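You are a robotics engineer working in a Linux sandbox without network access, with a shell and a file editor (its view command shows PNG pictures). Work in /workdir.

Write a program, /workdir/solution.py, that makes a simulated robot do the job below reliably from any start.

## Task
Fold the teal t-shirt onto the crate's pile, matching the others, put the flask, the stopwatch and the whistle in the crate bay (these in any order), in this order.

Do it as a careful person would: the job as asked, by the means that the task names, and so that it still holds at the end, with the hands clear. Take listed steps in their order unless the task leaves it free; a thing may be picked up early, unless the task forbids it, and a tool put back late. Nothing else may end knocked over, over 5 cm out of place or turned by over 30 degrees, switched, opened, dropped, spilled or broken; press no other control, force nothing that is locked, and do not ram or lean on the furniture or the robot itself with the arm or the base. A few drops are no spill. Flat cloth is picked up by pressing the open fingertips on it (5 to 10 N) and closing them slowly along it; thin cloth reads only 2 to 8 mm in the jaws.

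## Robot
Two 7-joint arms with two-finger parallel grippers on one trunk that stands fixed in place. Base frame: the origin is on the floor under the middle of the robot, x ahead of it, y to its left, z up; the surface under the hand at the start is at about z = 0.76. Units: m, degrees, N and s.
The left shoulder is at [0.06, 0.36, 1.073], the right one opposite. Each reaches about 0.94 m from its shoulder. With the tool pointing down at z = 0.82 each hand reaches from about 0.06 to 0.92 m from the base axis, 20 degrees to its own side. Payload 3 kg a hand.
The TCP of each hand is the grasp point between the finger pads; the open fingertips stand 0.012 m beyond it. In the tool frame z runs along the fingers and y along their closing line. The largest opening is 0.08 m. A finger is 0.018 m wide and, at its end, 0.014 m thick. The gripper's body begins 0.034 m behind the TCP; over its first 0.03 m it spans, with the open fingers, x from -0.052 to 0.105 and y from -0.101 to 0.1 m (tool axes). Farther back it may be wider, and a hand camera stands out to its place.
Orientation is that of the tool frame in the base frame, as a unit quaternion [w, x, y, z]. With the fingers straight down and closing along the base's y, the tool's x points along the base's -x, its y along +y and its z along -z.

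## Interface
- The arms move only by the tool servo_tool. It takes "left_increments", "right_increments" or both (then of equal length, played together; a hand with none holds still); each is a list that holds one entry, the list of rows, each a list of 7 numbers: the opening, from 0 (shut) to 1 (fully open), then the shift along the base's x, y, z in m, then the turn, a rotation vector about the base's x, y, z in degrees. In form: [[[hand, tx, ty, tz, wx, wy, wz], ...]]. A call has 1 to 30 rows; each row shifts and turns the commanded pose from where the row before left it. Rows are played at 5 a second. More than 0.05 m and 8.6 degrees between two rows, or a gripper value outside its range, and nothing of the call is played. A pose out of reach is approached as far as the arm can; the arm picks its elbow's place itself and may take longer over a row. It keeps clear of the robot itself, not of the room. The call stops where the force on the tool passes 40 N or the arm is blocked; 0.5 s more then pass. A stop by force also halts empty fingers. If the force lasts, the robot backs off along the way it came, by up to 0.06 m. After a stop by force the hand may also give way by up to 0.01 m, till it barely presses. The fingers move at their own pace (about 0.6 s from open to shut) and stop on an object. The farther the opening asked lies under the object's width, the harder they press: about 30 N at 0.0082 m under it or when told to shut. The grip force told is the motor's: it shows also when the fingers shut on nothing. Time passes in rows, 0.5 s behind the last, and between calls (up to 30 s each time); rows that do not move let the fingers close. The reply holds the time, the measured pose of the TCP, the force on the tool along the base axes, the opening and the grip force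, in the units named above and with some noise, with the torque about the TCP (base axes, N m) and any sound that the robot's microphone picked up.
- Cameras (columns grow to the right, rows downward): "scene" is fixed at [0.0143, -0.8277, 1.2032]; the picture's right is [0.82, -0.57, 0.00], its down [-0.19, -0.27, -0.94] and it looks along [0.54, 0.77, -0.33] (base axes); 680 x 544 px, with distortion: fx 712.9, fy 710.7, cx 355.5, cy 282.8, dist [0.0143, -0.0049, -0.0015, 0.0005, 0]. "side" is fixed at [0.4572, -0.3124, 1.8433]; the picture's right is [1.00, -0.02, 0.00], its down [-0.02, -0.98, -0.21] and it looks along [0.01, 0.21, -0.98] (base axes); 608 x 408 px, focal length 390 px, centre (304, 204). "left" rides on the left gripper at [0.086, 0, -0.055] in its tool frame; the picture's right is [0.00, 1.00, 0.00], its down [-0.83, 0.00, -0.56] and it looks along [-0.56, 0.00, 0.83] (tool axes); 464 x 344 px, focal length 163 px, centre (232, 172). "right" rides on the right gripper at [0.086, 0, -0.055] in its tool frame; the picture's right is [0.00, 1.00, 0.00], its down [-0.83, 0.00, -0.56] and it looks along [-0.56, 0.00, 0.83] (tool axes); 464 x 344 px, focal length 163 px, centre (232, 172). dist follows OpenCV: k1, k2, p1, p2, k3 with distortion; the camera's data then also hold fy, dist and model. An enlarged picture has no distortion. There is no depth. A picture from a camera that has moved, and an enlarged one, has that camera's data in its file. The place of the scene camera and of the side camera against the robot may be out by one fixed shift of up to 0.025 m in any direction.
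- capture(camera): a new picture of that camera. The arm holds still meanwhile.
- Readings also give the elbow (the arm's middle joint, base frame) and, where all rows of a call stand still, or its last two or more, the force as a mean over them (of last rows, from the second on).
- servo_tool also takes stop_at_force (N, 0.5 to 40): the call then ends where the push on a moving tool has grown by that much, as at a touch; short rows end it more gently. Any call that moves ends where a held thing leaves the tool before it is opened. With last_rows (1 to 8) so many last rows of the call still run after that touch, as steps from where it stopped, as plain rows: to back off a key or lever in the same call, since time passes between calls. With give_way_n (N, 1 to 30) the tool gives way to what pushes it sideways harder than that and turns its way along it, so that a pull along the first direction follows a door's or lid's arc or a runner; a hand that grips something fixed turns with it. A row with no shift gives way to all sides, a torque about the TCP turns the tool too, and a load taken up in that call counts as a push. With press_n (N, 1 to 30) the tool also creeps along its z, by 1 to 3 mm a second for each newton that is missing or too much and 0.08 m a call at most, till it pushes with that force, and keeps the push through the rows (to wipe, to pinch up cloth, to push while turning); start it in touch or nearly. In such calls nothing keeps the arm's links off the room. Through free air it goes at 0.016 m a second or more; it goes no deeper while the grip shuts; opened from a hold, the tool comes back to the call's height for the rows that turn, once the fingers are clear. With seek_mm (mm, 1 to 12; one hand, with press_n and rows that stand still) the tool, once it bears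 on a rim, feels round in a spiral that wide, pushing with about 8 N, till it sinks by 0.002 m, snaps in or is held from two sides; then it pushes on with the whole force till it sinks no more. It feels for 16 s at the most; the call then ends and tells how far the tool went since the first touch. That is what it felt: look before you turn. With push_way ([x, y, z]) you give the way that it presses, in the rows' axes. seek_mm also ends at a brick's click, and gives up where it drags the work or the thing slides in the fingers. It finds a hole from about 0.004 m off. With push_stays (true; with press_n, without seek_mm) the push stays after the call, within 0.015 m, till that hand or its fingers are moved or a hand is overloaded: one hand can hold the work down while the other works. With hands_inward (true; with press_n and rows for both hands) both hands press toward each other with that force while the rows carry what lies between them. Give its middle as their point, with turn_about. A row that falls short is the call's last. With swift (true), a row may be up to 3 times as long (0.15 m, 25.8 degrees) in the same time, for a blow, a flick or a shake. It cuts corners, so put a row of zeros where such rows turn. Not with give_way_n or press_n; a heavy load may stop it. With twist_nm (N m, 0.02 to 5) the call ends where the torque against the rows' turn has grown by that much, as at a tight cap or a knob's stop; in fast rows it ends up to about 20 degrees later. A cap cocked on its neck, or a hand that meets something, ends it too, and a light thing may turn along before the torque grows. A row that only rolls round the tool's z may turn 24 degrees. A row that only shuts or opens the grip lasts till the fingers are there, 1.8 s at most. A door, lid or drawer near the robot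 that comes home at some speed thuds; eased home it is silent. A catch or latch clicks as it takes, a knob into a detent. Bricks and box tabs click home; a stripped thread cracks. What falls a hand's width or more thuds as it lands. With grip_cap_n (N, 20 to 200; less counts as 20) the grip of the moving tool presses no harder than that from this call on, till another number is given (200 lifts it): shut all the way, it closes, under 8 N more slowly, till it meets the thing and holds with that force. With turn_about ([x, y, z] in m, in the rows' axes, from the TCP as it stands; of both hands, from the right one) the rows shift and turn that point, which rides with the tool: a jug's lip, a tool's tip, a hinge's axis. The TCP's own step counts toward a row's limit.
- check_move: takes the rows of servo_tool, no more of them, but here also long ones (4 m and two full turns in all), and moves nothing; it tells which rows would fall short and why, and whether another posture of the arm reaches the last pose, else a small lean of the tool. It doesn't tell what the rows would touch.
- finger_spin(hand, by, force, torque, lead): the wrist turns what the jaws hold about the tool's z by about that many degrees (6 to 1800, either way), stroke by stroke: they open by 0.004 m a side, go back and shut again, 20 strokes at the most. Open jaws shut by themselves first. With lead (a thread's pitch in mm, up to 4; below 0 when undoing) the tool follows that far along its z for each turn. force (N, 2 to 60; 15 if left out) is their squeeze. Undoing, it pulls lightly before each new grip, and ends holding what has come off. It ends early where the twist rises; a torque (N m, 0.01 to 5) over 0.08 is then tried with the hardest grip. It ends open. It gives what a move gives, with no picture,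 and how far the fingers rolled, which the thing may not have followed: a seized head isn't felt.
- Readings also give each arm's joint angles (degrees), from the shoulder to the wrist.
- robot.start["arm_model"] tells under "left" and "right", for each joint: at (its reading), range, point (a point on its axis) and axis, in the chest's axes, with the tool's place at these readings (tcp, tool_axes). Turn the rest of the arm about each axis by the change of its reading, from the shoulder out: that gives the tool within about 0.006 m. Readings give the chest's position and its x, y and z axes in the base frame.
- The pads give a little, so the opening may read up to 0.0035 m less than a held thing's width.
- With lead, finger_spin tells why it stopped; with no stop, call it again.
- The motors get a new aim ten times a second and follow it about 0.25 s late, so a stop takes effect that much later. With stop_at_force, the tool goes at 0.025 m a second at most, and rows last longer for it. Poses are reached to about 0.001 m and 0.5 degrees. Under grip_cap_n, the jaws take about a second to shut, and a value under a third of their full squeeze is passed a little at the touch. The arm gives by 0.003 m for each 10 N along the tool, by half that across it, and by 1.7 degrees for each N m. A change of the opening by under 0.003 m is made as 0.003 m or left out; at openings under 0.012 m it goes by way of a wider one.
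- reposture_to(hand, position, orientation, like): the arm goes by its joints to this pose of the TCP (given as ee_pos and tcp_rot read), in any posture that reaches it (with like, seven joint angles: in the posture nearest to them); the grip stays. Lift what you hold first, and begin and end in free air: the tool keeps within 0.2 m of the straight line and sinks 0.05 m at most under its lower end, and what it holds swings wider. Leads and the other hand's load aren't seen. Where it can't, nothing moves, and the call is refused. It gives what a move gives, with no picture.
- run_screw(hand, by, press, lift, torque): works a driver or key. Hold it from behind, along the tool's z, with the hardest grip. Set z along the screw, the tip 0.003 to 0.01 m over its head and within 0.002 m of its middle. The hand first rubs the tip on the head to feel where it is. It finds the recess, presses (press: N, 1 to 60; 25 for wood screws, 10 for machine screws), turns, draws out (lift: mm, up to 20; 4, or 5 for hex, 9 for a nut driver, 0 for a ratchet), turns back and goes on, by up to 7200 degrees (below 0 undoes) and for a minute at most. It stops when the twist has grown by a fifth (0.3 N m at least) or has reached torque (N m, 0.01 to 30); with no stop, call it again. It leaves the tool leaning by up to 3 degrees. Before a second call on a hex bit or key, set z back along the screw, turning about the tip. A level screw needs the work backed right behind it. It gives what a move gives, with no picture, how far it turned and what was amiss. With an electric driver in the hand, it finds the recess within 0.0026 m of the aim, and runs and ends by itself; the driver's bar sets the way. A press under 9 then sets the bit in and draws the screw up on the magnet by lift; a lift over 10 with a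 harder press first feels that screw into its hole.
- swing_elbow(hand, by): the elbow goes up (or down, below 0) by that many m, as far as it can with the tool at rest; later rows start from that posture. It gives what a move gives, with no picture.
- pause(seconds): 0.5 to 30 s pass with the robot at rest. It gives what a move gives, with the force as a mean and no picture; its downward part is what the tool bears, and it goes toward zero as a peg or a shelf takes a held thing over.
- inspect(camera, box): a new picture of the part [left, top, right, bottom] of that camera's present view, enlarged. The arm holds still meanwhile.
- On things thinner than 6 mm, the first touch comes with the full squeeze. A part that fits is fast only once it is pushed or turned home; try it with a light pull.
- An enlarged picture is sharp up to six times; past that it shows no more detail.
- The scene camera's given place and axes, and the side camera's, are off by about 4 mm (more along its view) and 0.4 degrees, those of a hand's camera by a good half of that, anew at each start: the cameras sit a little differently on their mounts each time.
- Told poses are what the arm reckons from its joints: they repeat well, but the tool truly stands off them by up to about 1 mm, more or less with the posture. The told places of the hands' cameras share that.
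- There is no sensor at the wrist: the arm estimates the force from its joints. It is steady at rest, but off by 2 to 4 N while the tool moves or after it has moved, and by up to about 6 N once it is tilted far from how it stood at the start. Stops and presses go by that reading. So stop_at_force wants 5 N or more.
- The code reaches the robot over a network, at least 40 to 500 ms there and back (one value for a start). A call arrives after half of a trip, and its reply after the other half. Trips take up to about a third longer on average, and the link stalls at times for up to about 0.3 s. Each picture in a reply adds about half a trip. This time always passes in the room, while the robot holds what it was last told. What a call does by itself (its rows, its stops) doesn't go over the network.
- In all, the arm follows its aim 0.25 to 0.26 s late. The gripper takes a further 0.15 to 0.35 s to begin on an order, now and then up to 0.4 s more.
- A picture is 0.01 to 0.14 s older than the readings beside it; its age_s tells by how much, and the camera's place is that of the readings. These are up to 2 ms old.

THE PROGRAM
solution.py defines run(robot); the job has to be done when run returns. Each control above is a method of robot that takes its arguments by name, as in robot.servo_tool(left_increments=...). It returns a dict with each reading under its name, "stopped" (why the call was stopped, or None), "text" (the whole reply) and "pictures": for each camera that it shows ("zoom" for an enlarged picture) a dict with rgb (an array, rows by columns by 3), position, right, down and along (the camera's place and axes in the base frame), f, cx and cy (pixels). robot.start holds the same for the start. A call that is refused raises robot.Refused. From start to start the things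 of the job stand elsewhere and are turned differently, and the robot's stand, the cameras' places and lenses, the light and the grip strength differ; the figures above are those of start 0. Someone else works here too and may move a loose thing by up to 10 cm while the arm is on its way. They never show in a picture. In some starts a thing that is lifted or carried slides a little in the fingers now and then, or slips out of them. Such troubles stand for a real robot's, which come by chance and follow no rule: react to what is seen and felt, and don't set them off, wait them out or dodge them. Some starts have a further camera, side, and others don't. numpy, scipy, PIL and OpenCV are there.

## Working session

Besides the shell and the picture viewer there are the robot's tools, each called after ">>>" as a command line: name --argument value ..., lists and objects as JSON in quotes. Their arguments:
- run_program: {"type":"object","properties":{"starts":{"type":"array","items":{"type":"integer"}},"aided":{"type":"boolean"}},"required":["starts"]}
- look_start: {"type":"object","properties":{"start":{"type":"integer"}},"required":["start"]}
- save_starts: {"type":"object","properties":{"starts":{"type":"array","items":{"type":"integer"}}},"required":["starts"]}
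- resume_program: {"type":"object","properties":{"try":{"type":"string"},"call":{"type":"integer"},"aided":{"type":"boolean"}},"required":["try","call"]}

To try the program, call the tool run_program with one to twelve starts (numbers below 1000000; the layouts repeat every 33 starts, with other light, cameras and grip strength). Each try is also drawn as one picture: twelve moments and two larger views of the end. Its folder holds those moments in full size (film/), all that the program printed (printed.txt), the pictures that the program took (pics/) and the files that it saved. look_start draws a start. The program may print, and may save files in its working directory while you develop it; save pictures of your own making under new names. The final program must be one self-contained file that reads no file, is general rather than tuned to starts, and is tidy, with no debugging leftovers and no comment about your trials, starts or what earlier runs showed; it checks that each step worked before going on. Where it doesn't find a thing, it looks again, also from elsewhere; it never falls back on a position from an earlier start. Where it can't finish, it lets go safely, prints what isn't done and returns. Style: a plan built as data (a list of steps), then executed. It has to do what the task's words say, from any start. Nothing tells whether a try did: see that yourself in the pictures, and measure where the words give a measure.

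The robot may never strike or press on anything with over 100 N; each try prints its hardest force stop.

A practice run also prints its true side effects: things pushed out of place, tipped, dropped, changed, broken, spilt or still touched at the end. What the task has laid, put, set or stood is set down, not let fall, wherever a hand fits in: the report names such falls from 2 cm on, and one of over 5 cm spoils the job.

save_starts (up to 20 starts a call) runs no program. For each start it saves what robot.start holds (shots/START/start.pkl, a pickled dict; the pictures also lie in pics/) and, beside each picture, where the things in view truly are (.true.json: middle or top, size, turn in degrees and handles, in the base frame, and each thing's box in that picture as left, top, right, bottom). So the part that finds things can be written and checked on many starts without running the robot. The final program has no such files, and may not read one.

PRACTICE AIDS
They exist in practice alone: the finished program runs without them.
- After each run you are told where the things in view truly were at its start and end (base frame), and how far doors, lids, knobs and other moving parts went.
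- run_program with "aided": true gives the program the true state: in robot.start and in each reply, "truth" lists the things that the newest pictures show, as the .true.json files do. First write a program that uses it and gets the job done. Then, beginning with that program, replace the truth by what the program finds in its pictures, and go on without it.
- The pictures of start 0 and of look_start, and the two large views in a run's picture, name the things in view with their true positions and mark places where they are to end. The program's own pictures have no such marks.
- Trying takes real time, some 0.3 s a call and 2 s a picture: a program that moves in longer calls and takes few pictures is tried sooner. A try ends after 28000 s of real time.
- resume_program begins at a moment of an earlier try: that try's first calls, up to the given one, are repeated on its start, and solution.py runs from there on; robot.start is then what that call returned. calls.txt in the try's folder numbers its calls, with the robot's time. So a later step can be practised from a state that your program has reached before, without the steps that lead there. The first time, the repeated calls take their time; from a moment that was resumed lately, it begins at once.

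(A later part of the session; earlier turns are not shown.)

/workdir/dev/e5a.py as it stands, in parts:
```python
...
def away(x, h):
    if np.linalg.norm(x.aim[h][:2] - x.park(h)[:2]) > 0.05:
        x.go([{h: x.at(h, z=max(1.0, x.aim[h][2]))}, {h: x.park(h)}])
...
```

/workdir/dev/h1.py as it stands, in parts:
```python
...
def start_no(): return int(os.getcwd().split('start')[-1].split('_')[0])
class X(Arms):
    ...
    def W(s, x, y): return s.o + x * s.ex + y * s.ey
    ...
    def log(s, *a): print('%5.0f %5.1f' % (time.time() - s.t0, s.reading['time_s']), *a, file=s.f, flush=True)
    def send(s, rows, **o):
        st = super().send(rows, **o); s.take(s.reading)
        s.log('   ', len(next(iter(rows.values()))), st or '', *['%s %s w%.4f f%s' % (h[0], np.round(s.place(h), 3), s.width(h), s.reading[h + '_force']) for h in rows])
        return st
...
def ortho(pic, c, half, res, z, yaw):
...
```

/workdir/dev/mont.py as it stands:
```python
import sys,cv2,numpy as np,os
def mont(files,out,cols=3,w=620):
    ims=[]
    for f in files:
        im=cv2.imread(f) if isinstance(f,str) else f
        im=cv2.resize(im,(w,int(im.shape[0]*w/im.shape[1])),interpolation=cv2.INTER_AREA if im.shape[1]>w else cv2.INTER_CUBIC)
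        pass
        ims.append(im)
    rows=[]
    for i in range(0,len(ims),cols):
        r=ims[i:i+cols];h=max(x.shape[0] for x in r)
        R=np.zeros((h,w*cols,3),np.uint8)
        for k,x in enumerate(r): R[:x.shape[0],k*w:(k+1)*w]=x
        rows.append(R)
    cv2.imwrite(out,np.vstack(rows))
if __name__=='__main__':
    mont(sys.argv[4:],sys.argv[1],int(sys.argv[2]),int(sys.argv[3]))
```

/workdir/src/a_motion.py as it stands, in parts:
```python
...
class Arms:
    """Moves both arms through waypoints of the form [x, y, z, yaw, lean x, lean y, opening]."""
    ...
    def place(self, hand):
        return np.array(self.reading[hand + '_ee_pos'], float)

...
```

View /workdir/tmp/a.png

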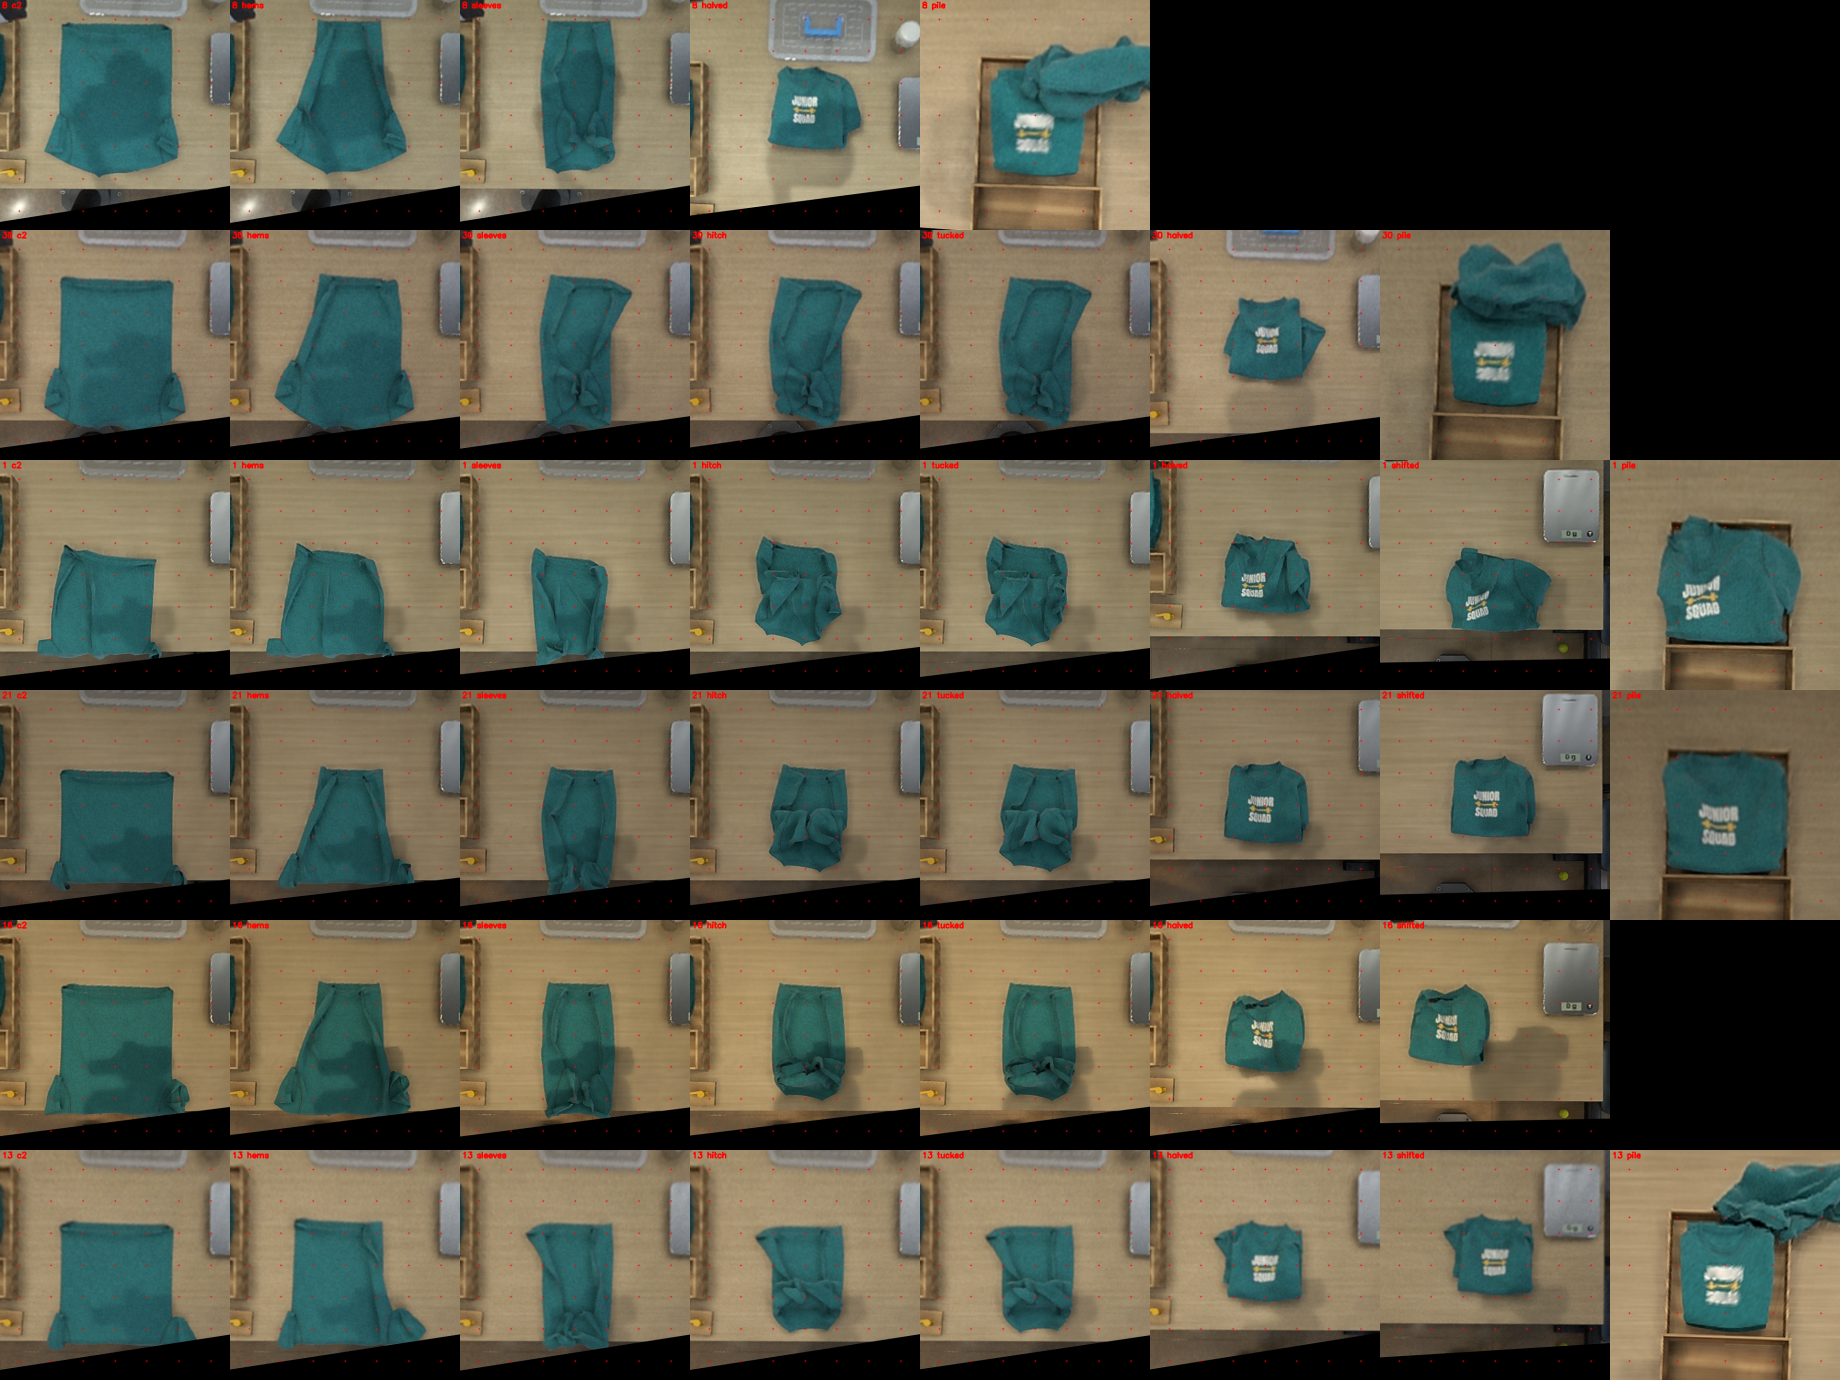

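```bash
cd /workdir && for s in 8 30 13; do grep -E "STOPPED" -B1 runs/009_start$s/log.txt | sed 's/np.float64//g' | sed 's/{.*}//' | cut -c1-330 | tail -5 | head -3; done; grep -E "##|fold at|hem" runs/009_start21/log.txt | cut -c1-250; python3 dev/mont.py tmp/a.png 4 480 runs/009_start21/v0[234]*.png runs/009_start21/v0[68]*.png runs/009_start8/v0[345]*.png; python3 -c "
import pickle,numpy as np
d=pickle.load(open('shots/8/start.pkl','rb'))['arm_model']['right']
print(d)"
```

```text
 2309 173.1     27  l [0.827 0.244 1.074] w0.0067 f[0.3, 0.0, -1.0] r [0.826 0.036 1.077] w0.0070 f[-0.2, 1.7, 3.8]
 2309 173.1 STOPPED short of the goal  ['right hand out of reach, approached as far as the arm can: row 23 (row 23: joint 1 at its end (1 is at the shoulder); short by 0.008 m and 1.0 degrees)']
 2345 175.7     6  l [0.827 0.244 1.109] w0.0319 f[-0.9, 0.6, -1.0] r [0.826 0.034 1.084] w0.0322 f[-0.1, -0.9, 2.7]
 2927 260.4     27  l [0.909 0.158 1.074] w0.0054 f[2.9, -2.8, -1.5] r [ 0.902 -0.045  1.076] w0.0067 f[4.7, 0.3, 1.7]
 2927 260.4 STOPPED short of the goal  ['right hand out of reach, approached as far as the arm can: row 22 (row 22: joint 1 at its end (1 is at the shoulder); short by 0.015 m and 2.0 degrees)']
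 2953 263.3     6  l [0.909 0.158 1.11 ] w0.0323 f[4.0, 0.8, -1.1] r [ 0.902 -0.049  1.088] w0.0317 f[4.6, -2.1, 1.1]
--
 2672 243.2     27  l [0.948 0.096 1.074] w0.0052 f[-1.6, -1.5, -0.9] r [ 0.936 -0.112  1.077] w0.0081 f[0.0, 1.8, 1.8]
 2672 243.2 STOPPED short of the goal  ['right hand out of reach, approached as far as the arm can: row 23 (row 23: joint 1 at its end (1 is at the shoulder); short by 0.022 m and 3.0 degrees)']
  560  28.7 ## c1 own [[-0.15, -0.261], [-0.152, -0.599], [0.138, -0.677], [0.142, -0.209]] neck [0.018, -0.435] top 0.818 open 0.67 corners [[-0.154, -0.6], [0.162, -0.681], [0.165, -0.209], [-0.15, -0.261]] {}
  912  55.9 ## c2 own [[0.148, -0.278], [0.135, -0.612], [-0.231, -0.656], [-0.221, -0.279]] neck [-0.196, -0.439] top 0.785 open 0.73 corners [[0.136, -0.623], [0.156, -0.283], [-0.21, -0.241], [-0.227, -0.663]] {}
  912  55.9 hem 0.15200000000000047 mid -0.4519999999999996 top -0.3259999999999995
  912  55.9 fold at 0.117 edge 0.164
 1058  70.8 fold at 0.117 edge -0.164
 1289  92.9 ## hems own [[0.14, -0.415], [0.138, -0.5], [-0.216, -0.637], [-0.209, -0.274]] neck [-0.2, -0.434] top 0.791 open 0.57 corners [[-0.215, -0.651], [0.159, -0.56], [0.164, -0.367], [-0.208, -0.229]] {}
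 1289  92.9 fold at -0.158 edge 0.193
 1523 109.8 fold at -0.158 edge -0.191
 1674 122.2 ## sleeves own [[0.127, -0.44], [0.129, -0.502], [-0.21, -0.47], [-0.211, -0.444]] neck [-0.2, -0.431] top 0.796 open 0.46 corners [[-0.229, -0.547], [0.156, -0.56], [0.163, -0.368], [-0.235, -0.35]] {}
 1902 141.7 ## hitch own [[0.134, -0.446], [0.134, -0.509], [-0.044, -0.462], [-0.057, -0.45]] neck [-0.143, -0.433] top 0.813 open 0.38 corners [[0.158, -0.567], [0.172, -0.374], [-0.104, -0.336], [-0.128, -0.546]] {}
 1902 141.7 fold at -0.06 edge 0.097
 1902 141.7 fold at -0.06 edge -0.097
 1906 143.0 ## tucked own [[0.134, -0.446], [0.134, -0.509], [-0.044, -0.462], [-0.057, -0.45]] neck [-0.143, -0.433] top 0.813 open 0.38 corners [[0.158, -0.567], [0.172, -0.374], [-0.104, -0.336], [-0.128, -0.546]] {}
 2338 179.4 ## halved own [[0.065, -0.436], [0.066, -0.501], [-0.079, -0.577], [-0.065, -0.326]] neck [0.111, -0.442] top 0.803 open 0.31 corners [[0.085, -0.561], [0.094, -0.349], [-0.112, -0.324], [-0.128, -0.563]] {}
 2452 200.0 ## shifted own [[0.063, -0.562], [0.065, -0.632], [-0.078, -0.707], [-0.071, -0.455]] neck [0.108, -0.568] top 0.799 open 0.32 corners [[0.086, -0.688], [0.09, -0.474], [-0.118, -0.455], [-0.128, -0.694]] {}
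 2932 277.9 ## pile own [[0.282, 0.019], [0.274, -0.06], [0.127, -0.125], [0.15, 0.117]] neck [0.295, 0.017] top 0.845 open 0.32 corners [[0.069, -0.114], [0.288, -0.114], [0.3, 0.095], [0.077, 0.12]] {}
{'at': [21.82, 1.43, 4.2, 116.51, -0.21, 62.08, 26.11], 'range': [[-164.0, 164.0], [-99.0, 99.0], [-164.0, 164.0], [6.0, 174.0], [-164.0, 164.0], [-33.0, 179.0], [-209.0, 119.0]], 'point': [[0.06, -0.36, 0.0], [0.06, -0.36, 0.0], [0.0673, -0.3571, 0.3159], [0.1414, -0.3209, 0.3139], [0.481, -0.155, 0.2068], [0.481, -0.155, 0.2068], [0.56, -0.1164, 0.0998]], 'axis': [[0.0, 0.0, 1.0], [-0.3717, 0.9284, 0.0], [0.0231, 0.0093, 0.9997], [-0.4386, 0.8987, 0.0018], [0.7936, 0.3883, -0.4685], [-0.4402, 0.8979, -0.0015], [0.0004, -0.0015, -1.0]], 'slides': [False, False, False, False, False, False, False], 'tcp': [0.5601, -0.1165, -0.0002], 'tool_axes': [[-1.0, -0.0001, -0.0004], [-0.0001, 1.0, -0.0015], [0.0004, -0.0015, -1.0]]}
```

View /workdir/tmp/a.png

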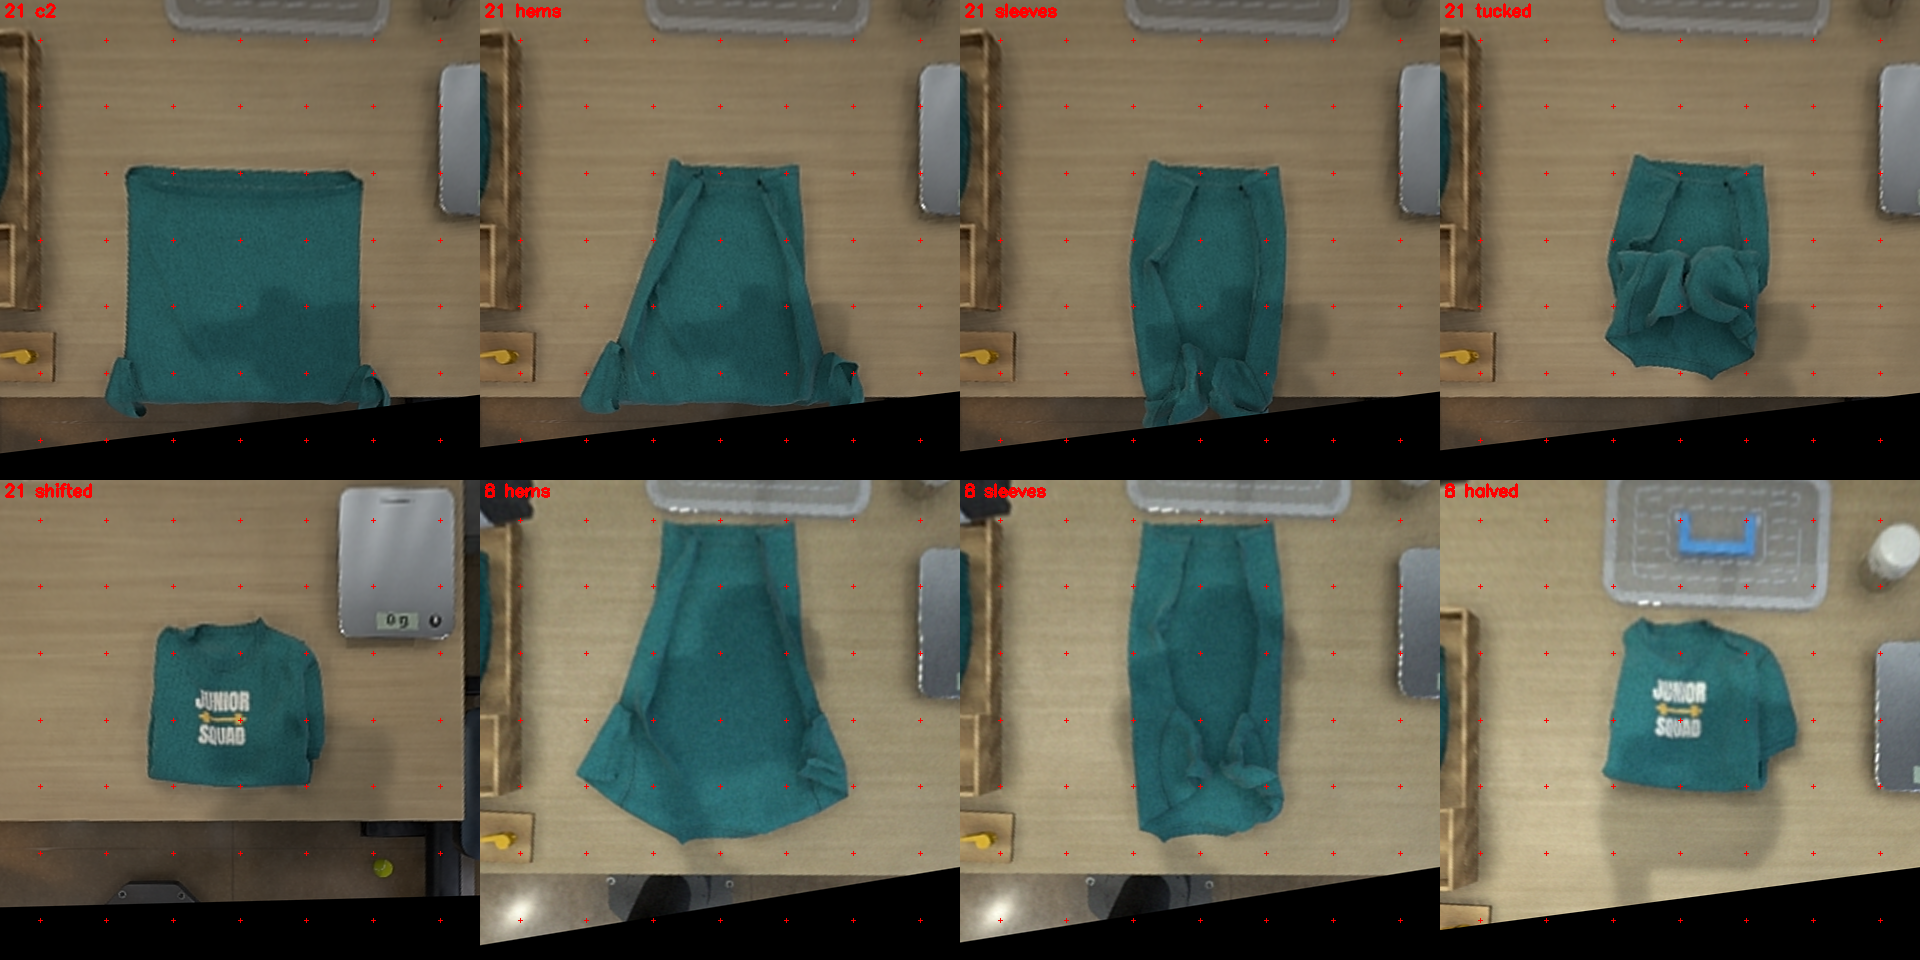

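```bash
cd /workdir && cat > dev/dry.py <<'EOF'
import glob
_pose = pose
def pose(xy, z, yaw, lean=(0.0, 0.0), grip=0.0): return _pose(xy, max(z, 0.88), yaw, lean, grip)
def _send(s, rows, **o):
    st = Arms.send(s, rows, **o)
    s.log('   ', st or '', *['%s %s y%.0f J%s' % (h[0], np.round(s.place(h), 2), s.aim[h][3], np.round(s.reading[h + '_joint angles']).astype(int)) for h in rows]); return st
X.send = _send
X.pinch = lambda s, hands, push=0: None
X.width = lambda s, h: 0.004
def _snap(s, cam, tag, c=None, z=0, half=0):
    d = pickle.load(open(glob.glob('/workdir/runs/009_start%d/*_%s.pkl' % (start_no(), tag))[0], 'rb')); s.pic = d['pic']; s.T['teal t-shirt'] = d['T']['teal t-shirt']; s.log('##', tag, time.strftime('%X'))
X.snap = _snap
def slide(x, path):
    x.log('slide')
    if path[0] == (0, 0): x.T['folded teal t-shirt'] = {'centre': [*x.W(0.196 + path[-1][0], path[-1][1]), 0.8]}
    x.take = lambda r: None; away(x, 'right')
def shift_piece(x, to, how): pass
_run = run
def run(robot):
    r = robot.check_move(right_increments=[[[1, 0.6, 0, 0, 0, 0, 0]]]); print({k: v for k, v in r.items() if k != 'pictures'}, file=open('check.txt', 'w'))
    _run(robot)
EOF
cat src/a_motion.py dev/h1.py dev/e5a.py dev/e5.py dev/dry.py > solution.py; python3 -c "import solution"
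```

```text
(no output)
```

>>> run_program --starts '[8]' --aided true

```text
start 8: the program ran to its end; ended at 109 s after 42 calls; force stops 0; side effects: none; picture: runs/010_start8/film.png
truly, at the start (base frame, m): teal t-shirt middle [0.498, -0.35, 0.79], its own corners (two of the hem, then the upper outer ends) [[0.42, -0.329, 0.762], [0.487, -0.378, 0.765], [0.486, -0.435, 0.761], [0.443, -0.26, 0.761]], the middle of its top edge [0.597, -0.375, 0.769], 18% lying open; flask middle [0.417, 0.323, 0.836], turned -101.0 degrees; crate bay top [0.536, 0.26, 0.768], turned -90.0 degrees; stopwatch middle [0.414, 0.233, 0.778], turned -93.0 degrees; whistle middle [0.406, 0.143, 0.778], turned -81.0 degrees; squad crate middle [0.68, 0.26, 0.787], turned -90.0 degrees; folded teal t-shirt middle [0.732, 0.264, 0.799], turned -89.0 degrees; gear board middle [0.413, 0.23, 0.764], turned -93.0 degrees; folded teal t-shirt middle [0.73, 0.261, 0.778], turned -91.0 degrees; table box right latch middle [0.583, 0.658, 0.879], turned to 148.0 degrees (shut 0.0, open 150.0)
truly, at the end (base frame, m): teal t-shirt middle [0.498, -0.35, 0.79], its own corners (two of the hem, then the upper outer ends) [[0.42, -0.329, 0.762], [0.487, -0.378, 0.765], [0.486, -0.435, 0.761], [0.443, -0.26, 0.761]], the middle of its top edge [0.597, -0.375, 0.769], 18% lying open; flask middle [0.417, 0.323, 0.836], turned -101.0 degrees; crate bay top [0.536, 0.26, 0.768], turned -90.0 degrees; stopwatch middle [0.414, 0.233, 0.778], turned -93.0 degrees; whistle middle [0.406, 0.143, 0.778], turned -81.0 degrees; folded teal t-shirt middle [0.732, 0.264, 0.799], turned -89.0 degrees; folded teal t-shirt middle [0.73, 0.261, 0.778], turned -91.0 degrees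; squad crate middle [0.68, 0.26, 0.787], turned -90.0 degrees
truly, parts that move: table box right latch turns from 0 (shut) to 150 (open) degrees: 148 at the start, 148 to 148 on the way, 148 at the end; kitchen scale tare button slides from 0 (shut) to 2 (open) mm: -0 at the start, -0 to -0 on the way, -0 at the end; dial turns from 0 (shut) to 355 (open) degrees: 0 at the start, 0 to 0 on the way, 0 at the end; table box carry handle turns from 0 (shut) to 92 (open) degrees: -0 at the start, -0 to -0 on the way, -0 at the end
```

>>> run_program --starts '[13]' --aided true

```text
start 13: the program ran to its end; ended at 157 s after 50 calls; force stops 0; side effects: none; picture: runs/011_start13/film.png
truly, at the start (base frame, m): teal t-shirt middle [0.694, -0.268, 0.79], its own corners (two of the hem, then the upper outer ends) [[0.625, -0.228, 0.762], [0.676, -0.293, 0.765], [0.66, -0.347, 0.761], [0.664, -0.167, 0.761]], the middle of its top edge [0.783, -0.318, 0.769], 18% lying open; flask middle [0.621, 0.377, 0.836], turned -102.0 degrees; crate bay top [0.736, 0.31, 0.768], turned -90.0 degrees; stopwatch middle [0.616, 0.287, 0.778], turned -94.0 degrees; whistle middle [0.606, 0.198, 0.778], turned -82.0 degrees; gear board middle [0.615, 0.284, 0.764], turned -94.0 degrees
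truly, at the end (base frame, m): teal t-shirt middle [0.694, -0.268, 0.79], its own corners (two of the hem, then the upper outer ends) [[0.625, -0.228, 0.762], [0.676, -0.293, 0.765], [0.66, -0.347, 0.761], [0.664, -0.167, 0.761]], the middle of its top edge [0.783, -0.318, 0.769], 18% lying open; flask middle [0.621, 0.377, 0.836], turned -102.0 degrees; crate bay top [0.736, 0.31, 0.768], turned -90.0 degrees; stopwatch middle [0.616, 0.287, 0.778], turned -94.0 degrees; whistle middle [0.606, 0.198, 0.778], turned -82.0 degrees; folded teal t-shirt middle [0.932, 0.314, 0.799], turned -89.0 degrees; squad crate middle [0.88, 0.31, 0.787], turned -90.0 degrees
truly, parts that move: kitchen scale tare button slides from 0 (shut) to 2 (open) mm: -0 at the start, -0 to -0 on the way, -0 at the end; dial turns from 0 (shut) to 355 (open) degrees: 0 at the start, 0 to 0 on the way, 0 at the end; table box carry handle turns from 0 (shut) to 92 (open) degrees: -0 at the start, -0 to -0 on the way, -0 at the end
```

```bash
cd /workdir; cat runs/010_start8/check.txt | cut -c1-900; sed 's/np.float64//g; s/  */ /g' runs/010_start8/log.txt | cut -c1-170 | grep -v -E "fold at|PINCH"; grep '##' runs/011_start13/log.txt | head -2;  grep STOP runs/011_start13/log.txt | cut -c1-100
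```

```text
{'stopped': None, 'text': 'right hand would fall short: row 1 (row 1: the arm is stretched; short by 0.363 m and 0.0 degrees; no clear posture reaches the last pose from here)', 'right hand would fall short': 'row 1 (row 1: the arm is stretched; short by 0.363 m and 0.0 degrees; no clear posture reaches the last pose from here)', 'truth': [{'name': 'teal t-shirt', 'centre': [0.498, -0.35, 0.79], 'corners': [[0.488, -0.455, 0.773], [0.611, -0.386, 0.766], [0.499, -0.249, 0.769], [0.405, -0.254, 0.775]], 'top_z': 0.848, 'own_corners': [[0.42, -0.329, 0.762], [0.487, -0.378, 0.765], [0.486, -0.435, 0.761], [0.443, -0.26, 0.761]], 'lies_open': 0.18, 'neck': [0.597, -0.375, 0.769]}, {'name': 'flask', 'centre': [0.417, 0.323, 0.836], 'size': [0.05, 0.05, 0.134], 'yaw': -101.0, 'tilt': 0, 'foot_top_z': [0.769, 0.903]}, {'name': 'crate bay', 'top': [0.536, 0.26, 0.768], 'size': [0.268, 0.1], 'ya
 7 3.3 l [ 0.44 -0.04 1.02] y0 J[ 26 4 21 122 -2 54 -42] r [ 0.5 -0.44 0.92] y0 J[ 8 -3 -19 147 -2 36 -100]
 8 5.0 r [ 0.5 -0.44 0.88] y90 J[ 8 3 -18 148 3 28 -103]
 10 6.0 r [ 0.5 -0.53 0.86] y90 J[ 1 10 -21 144 8 27 -116]
 14 8.4 l [ 0.43 -0.25 0.88] y-90 J[ 44 44 19 85 -16 54 -22]
 22 13.2 l [0.68 0.04 0.88] y-90 J[ 17 39 13 92 -10 50 -57] r [ 0.68 -0.41 0.88] y90 J[ 10 27 -16 112 11 43 -102]
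 28 15.4 l [0.68 0.04 0.95] y-90 J[ 16 33 14 91 -9 57 -58] r [ 0.68 -0.41 0.95] y90 J[ 11 20 -17 111 7 50 -100]
 35 18.7 l [0.4 0.42 1.15] y-90 J[ -6 -39 -3 143 -2 76 -8] r [ 0.6 -0.17 1.2 ] y90 J[ 31 15 -15 78 5 103 6]
 35 18.7 ## c1 06:43:08
 42 22.3 l [0.39 0. 0.98] y0 J[ 30 -4 18 138 2 46 -44] r [ 0.39 -0.33 0.98] y10 J[ 29 -36 -27 164 -20 50 -71]
 45 23.9 l [ 0.39 -0.01 0.88] y-90 J[ 30 11 17 137 -6 32 -37] r [ 0.4 -0.32 0.88] y90 J[ 34 -14 -32 167 -17 26 -71]
 51 26.6 l [ 0.41 -0.03 1.27] y-90 J[ 28 -6 19 96 2 90 -44] r [ 0.41 -0.34 1.27] y90 J[ 34 -40 -19 123 -12 95 -73]
 51 26.6 most 0.3
 59 30.6 l [ 0.84 -0.03 0.88] y-90 J[ 22 69 10 44 -12 46 -59] r [ 0.84 -0.34 0.88] y90 J[ 16 59 -25 59 23 67 -97]
 64 32.8 l [ 0.84 -0.03 0.95] y-90 J[ 22 63 10 45 -12 50 -59] r [ 0.84 -0.34 0.95] y90 J[ 16 54 -25 58 21 72 -97]
 70 36.7 l [0.4 0.42 1.15] y-90 J[ -5 -39 -4 143 -2 76 -8] r [ 0.65 -0.17 1.2 ] y90 J[ 43 31 -42 60 20 111 -2]
 70 36.7 ## c2 06:43:44
 70 36.7 hem 0.33200000000000063 mid -0.4499999999999996 top -0.14599999999999935
 75 39.4 r [ 0.83 -0.03 0.88] y9 J[ 40 70 -35 45 31 59 16]
 78 41.2 r [ 0.83 -0.14 0.88] y0 J[ 40 59 -36 68 34 48 2]
 81 43.4 r [ 0.83 -0.14 0.95] y0 J[ 40 54 -38 67 31 55 4]
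 87 45.4 r [ 0.83 -0.35 0.88] y0 J[ 21 61 -36 61 34 68 -12]
 91 47.2 r [ 0.83 -0.24 0.88] y0 J[ 27 62 -34 56 32 69 -3]
 94 49.2 r [ 0.83 -0.24 0.95] y0 J[ 26 58 -34 53 29 76 -2]
 98 51.3 l [0.4 0.42 1.15] y0 J[ -5 -39 -4 143 -3 76 -8] r [ 0.65 -0.18 1.2 ] y0 J[ 43 30 -41 62 19 110 -2]
 98 51.3 ## hems 06:44:12
 102 53.9 r [0.54 0. 0.88] y9 J[ 70 29 -34 115 24 43 22]
 106 55.8 r [ 0.54 -0.18 0.88] y0 J[ 64 17 -42 134 20 35 7]
 109 57.8 r [ 0.54 -0.17 0.95] y0 J[ 68 6 -47 133 6 43 17]
 113 60.2 r [ 0.54 -0.35 0.88] y0 J[ 52 12 -50 141 18 32 -12]
 118 62.1 r [ 0.54 -0.24 0.88] y0 J[ 62 15 -46 137 19 34 1]
 123 64.5 r [ 0.54 -0.24 0.95] y0 J[ 66 2 -52 137 3 42 13]
 126 66.6 l [0.4 0.42 1.15] y0 J[ -5 -39 -4 143 -2 76 -8] r [ 0.65 -0.17 1.2 ] y0 J[ 45 32 -46 60 22 111 -3]
 126 66.6 ## sleeves 06:44:39
 133 70.1 l [ 0.43 -0.03 0.98] y0 J[ 28 5 18 127 -2 48 -42] r [ 0.44 -0.35 0.98] y9 J[ 52 -33 -52 154 -32 53 -64]
 137 72.6 l [ 0.43 -0.1 0.88] y-90 J[ 29 22 21 126 0 25 -42] r [ 0.44 -0.28 0.88] y90 J[ 82 -18 -79 159 -13 25 -75]
 137 72.6 half ((-0.10799999999999976), (-0.36199999999999966)) ((-0.09399999999999975), (-0.5379999999999996)) -0.11299999999999938 0.3020000000000006
 144 77.1 l [ 0.84 -0.1 0.88] y-90 J[ 22 75 18 44 -4 24 -66] r [ 0.84 -0.28 0.88] y90 J[ 158 -67 -131 58 -35 68 -74]
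 149 79.3 l [ 0.84 -0.1 0.95] y-90 J[ 21 66 18 49 -4 26 -65] r [ 0.84 -0.28 0.95] y90 J[ 158 -64 -128 54 -34 75 -74]
 157 83.0 l [0.4 0.42 1.15] y-90 J[-16 -40 5 144 3 75 -13] r [ 0.71 -0.2 1.2 ] y90 J[ 159 -37 -121 62 -30 100 22]
 157 83.0 ## halved 06:45:10
 158 83.0 crate plan 0.0 -0.04
 158 83.0 slide
 164 86.8 r [ 0.4 -0.5 1.15] y7 J[ 117 42 -148 139 22 79 -43]
 164 86.8 fold edge 0.24013000000000034 ((0.10600000000000087), (-0.359869999999999)) ((0.09400000000000086), (-0.5599999999999994))
 171 90.8 l [ 0.64 -0.03 0.98] y0 J[ 14 34 25 86 -16 63 -47] r [ 0.63 -0.37 0.98] y0 J[ 128 -16 -127 120 -16 51 -80]
 176 93.2 l [ 0.64 -0.1 0.88] y-90 J[ 15 47 27 85 -13 45 -48] r [ 0.63 -0.3 0.88] y90 J[ 134 -31 -130 122 -19 38 -75]
 177 93.2 lay far 0.31099999999999994 want 0.31099999999999994
 189 99.0 l [0.82 0.24 1.08] y-90 J[ -9 43 26 60 -6 72 -79] r [0.82 0.03 1.08] y90 J[164 -78 -91 66 -83 52 -38]
 189 99.0 STOPPED short of the goal {'left': [(0.072), (0.016), (0.0), (0.005), (0.006), (0.013), (0.188), (0.24)], 'right': [(0.204), (0.135), (0.088), (0.001), (0.001),
 193 101.2 l [0.82 0.24 1.11] y-90 J[ -8 43 26 54 -6 77 -79] r [0.82 0.03 1.08] y90 J[164 -78 -91 66 -83 52 -38]
 193 101.2 STOPPED short of the goal {'left': [(0.023), (0.023), (0.0)], 'right': [(0.047), (0.047), (0.032)]} ['right hand out of reach, approached as far as the arm can
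 193 101.2 slide
 199 106.0 r [ 0.4 -0.5 1.15] y90 J[ 59 -73 -50 135 -49 103 26]
 203 109.1 l [0.69 0.26 1.2 ] y-90 J[-1 19 13 74 -4 92 7] r [ 0.4 -0.5 1.15] y0 J[ 59 -73 -50 135 -49 103 26]
 203 109.1 ## pile 06:45:57
   34  23.6 ## c1 06:47:43
   65  45.7 ## c2 06:48:14
```

```bash
cd /workdir && ls -d runs/00[1-4]* | tr '\n' ' '; ls runs/004_start8 runs/004_start8/pics | tr '\n' ' '; sed -n '/^def run/,$p' runs/004_start8/solution.py; cat dev/vis.py | head -40
```

```text
runs/003_start0 runs/004_start1 runs/004_start12 runs/004_start14 runs/004_start2 runs/004_start25 runs/004_start27 runs/004_start28 runs/004_start3 runs/004_start5 runs/004_start6 runs/004_start8 runs/004_start9 runs/004_start8: 01_right.pkl 02_side.pkl 03_scene.pkl 04_side.pkl 05_left.pkl 06_scene.pkl 07_right.pkl 08_side.pkl calls.txt film film.png pics printed.txt solution.py  runs/004_start8/pics: 000_left.json 000_left.png 000_right.json 000_right.png 000_scene.json 000_scene.png 000_side.json 000_side.png 002_right.json 002_right.png 007_left.json 007_left.png 015_side.json 015_side.png 016_scene.json 016_scene.png 018_side.json 018_side.png 019_left.json 019_left.png 023_scene.json 023_scene.png 028_right.json 028_right.png 029_side.json 029_side.png def run(robot):
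    b = Bot(robot); s = which(robot)
    print('start', s, 'wall', time.time(), os.getcwd(), os.cpu_count())
    {8: two_sleeves, 9: one_sleeve}.get(s, survey)(b, robot)
    print('end wall', time.time())
import numpy as np,cv2,json,pickle
def loadpic(f):
    if f.endswith('.pkl'): return pickle.load(open(f,'rb'))['pic']
    d=json.load(open(f[:-4]+'.json')); d={k:(np.array(v) if isinstance(v,list) else v) for k,v in d.items()}
    d['rgb']=cv2.imread(f)[:,:,::-1].copy(); return d
def proj(pic,P):
    d=np.asarray(P,float)-pic['position']; z=d@pic['along']; z=np.where(z>1e-3,z,np.nan)
    x=(d@pic['right'])/z; y=(d@pic['down'])/z
    if 'dist' in pic:
        k1,k2,p1,p2,k3=pic['dist']; r2=x*x+y*y; g=1+k1*r2+k2*r2**2+k3*r2**3
        x,y=x*g+2*p1*x*y+p2*(r2+2*x*x), y*g+p1*(r2+2*y*y)+2*p2*x*y
    return np.stack([pic['cx']+pic['f']*x,pic['cy']+pic.get('fy',pic['f'])*y],-1)
def ortho(pic,c,half=0.35,res=0.001,z=0.764,yaw=0,grid=0.1):
    n=int(2*half/res); a=(np.arange(n)-n/2)*res
    X,Y=np.meshgrid(-a,-a,indexing='ij'); cs,sn=np.cos(np.radians(yaw)),np.sin(np.radians(yaw))
    P=np.stack([c[0]+cs*X-sn*Y,c[1]+sn*X+cs*Y,np.full_like(X,z)],-1)
    u=np.nan_to_num(proj(pic,P),nan=-1e4).astype(np.float32)-0.5
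    im=cv2.remap(np.ascontiguousarray(pic['rgb'][:,:,::-1]),u[...,0],u[...,1],cv2.INTER_CUBIC)
    if grid:
        for g in np.arange(-1,1.01,grid):
            for h in np.arange(-1,1.01,grid):
                cv2.drawMarker(im,(int(n/2+g/res),int(n/2+h/res)),(0,0,255),cv2.MARKER_CROSS,5)
    return im
```

```bash
cd /workdir && cat > /tmp/p.py <<'EOF'
import sys,glob,pickle,numpy as np,cv2
sys.path.insert(0,'dev'); from vis import *
ims=[]
for s in (1,12,14,2,25,27,28,3,5,6):
    fs=sorted(glob.glob(f'runs/004_start{s}/*.pkl'))
    if s==1: print([(f,pickle.load(open(f,'rb'))['pic']['position'].round(2),pickle.load(open(f,'rb'))['pic']['rgb'].shape) for f in fs])
    for f in fs:
        d=pickle.load(open(f,'rb')); t=[t for t in d['truth'] if t['name']=='teal t-shirt']
        if t and np.linalg.norm(d['pic']['position'][:2]-t[0]['centre'][:2])<0.15:
            t=t[0]; c=np.array(t['centre'][:2]); im=ortho(d['pic'],c,0.19,0.001,0.765,grid=0)
            for k,p in enumerate(t['own_corners']+[t['neck']]):
                q=(int(190-(p[1]-c[1])*1000),int(190-(p[0]-c[0])*1000)); cv2.circle(im,q,3,(0,0,255),-1); cv2.putText(im,str(k),q,0,0.5,(0,255,255),1)
            cv2.putText(im,str(s),(5,20),0,0.7,(0,0,255),2); ims.append(im); break
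while len(ims)%5: ims.append(ims[0]*0)
cv2.imwrite('tmp/a.png',np.vstack([np.hstack(ims[i:i+5]) for i in range(0,len(ims),5)]))
EOF
python3 /tmp/p.py; python3 dev/mont.py tmp/b.png 4 480 shots/{1,8,27,5}/pics/000_{left,right,scene}.png
```

```text
[('runs/004_start1/01_left.pkl', array([0.38, 0.33, 1.37]), (344, 464, 3)), ('runs/004_start1/02_right.pkl', array([ 0.37, -0.33,  1.37]), (344, 464, 3)), ('runs/004_start1/03_left.pkl', array([0.62, 0.26, 1.2 ]), (344, 464, 3)), ('runs/004_start1/04_zleft.pkl', array([0.62, 0.26, 1.19]), (344, 464, 3)), ('runs/004_start1/05_right.pkl', array([ 0.67, -0.25,  1.22]), (344, 464, 3)), ('runs/004_start1/06_zright.pkl', array([ 0.67, -0.25,  1.22]), (344, 464, 3))]
```

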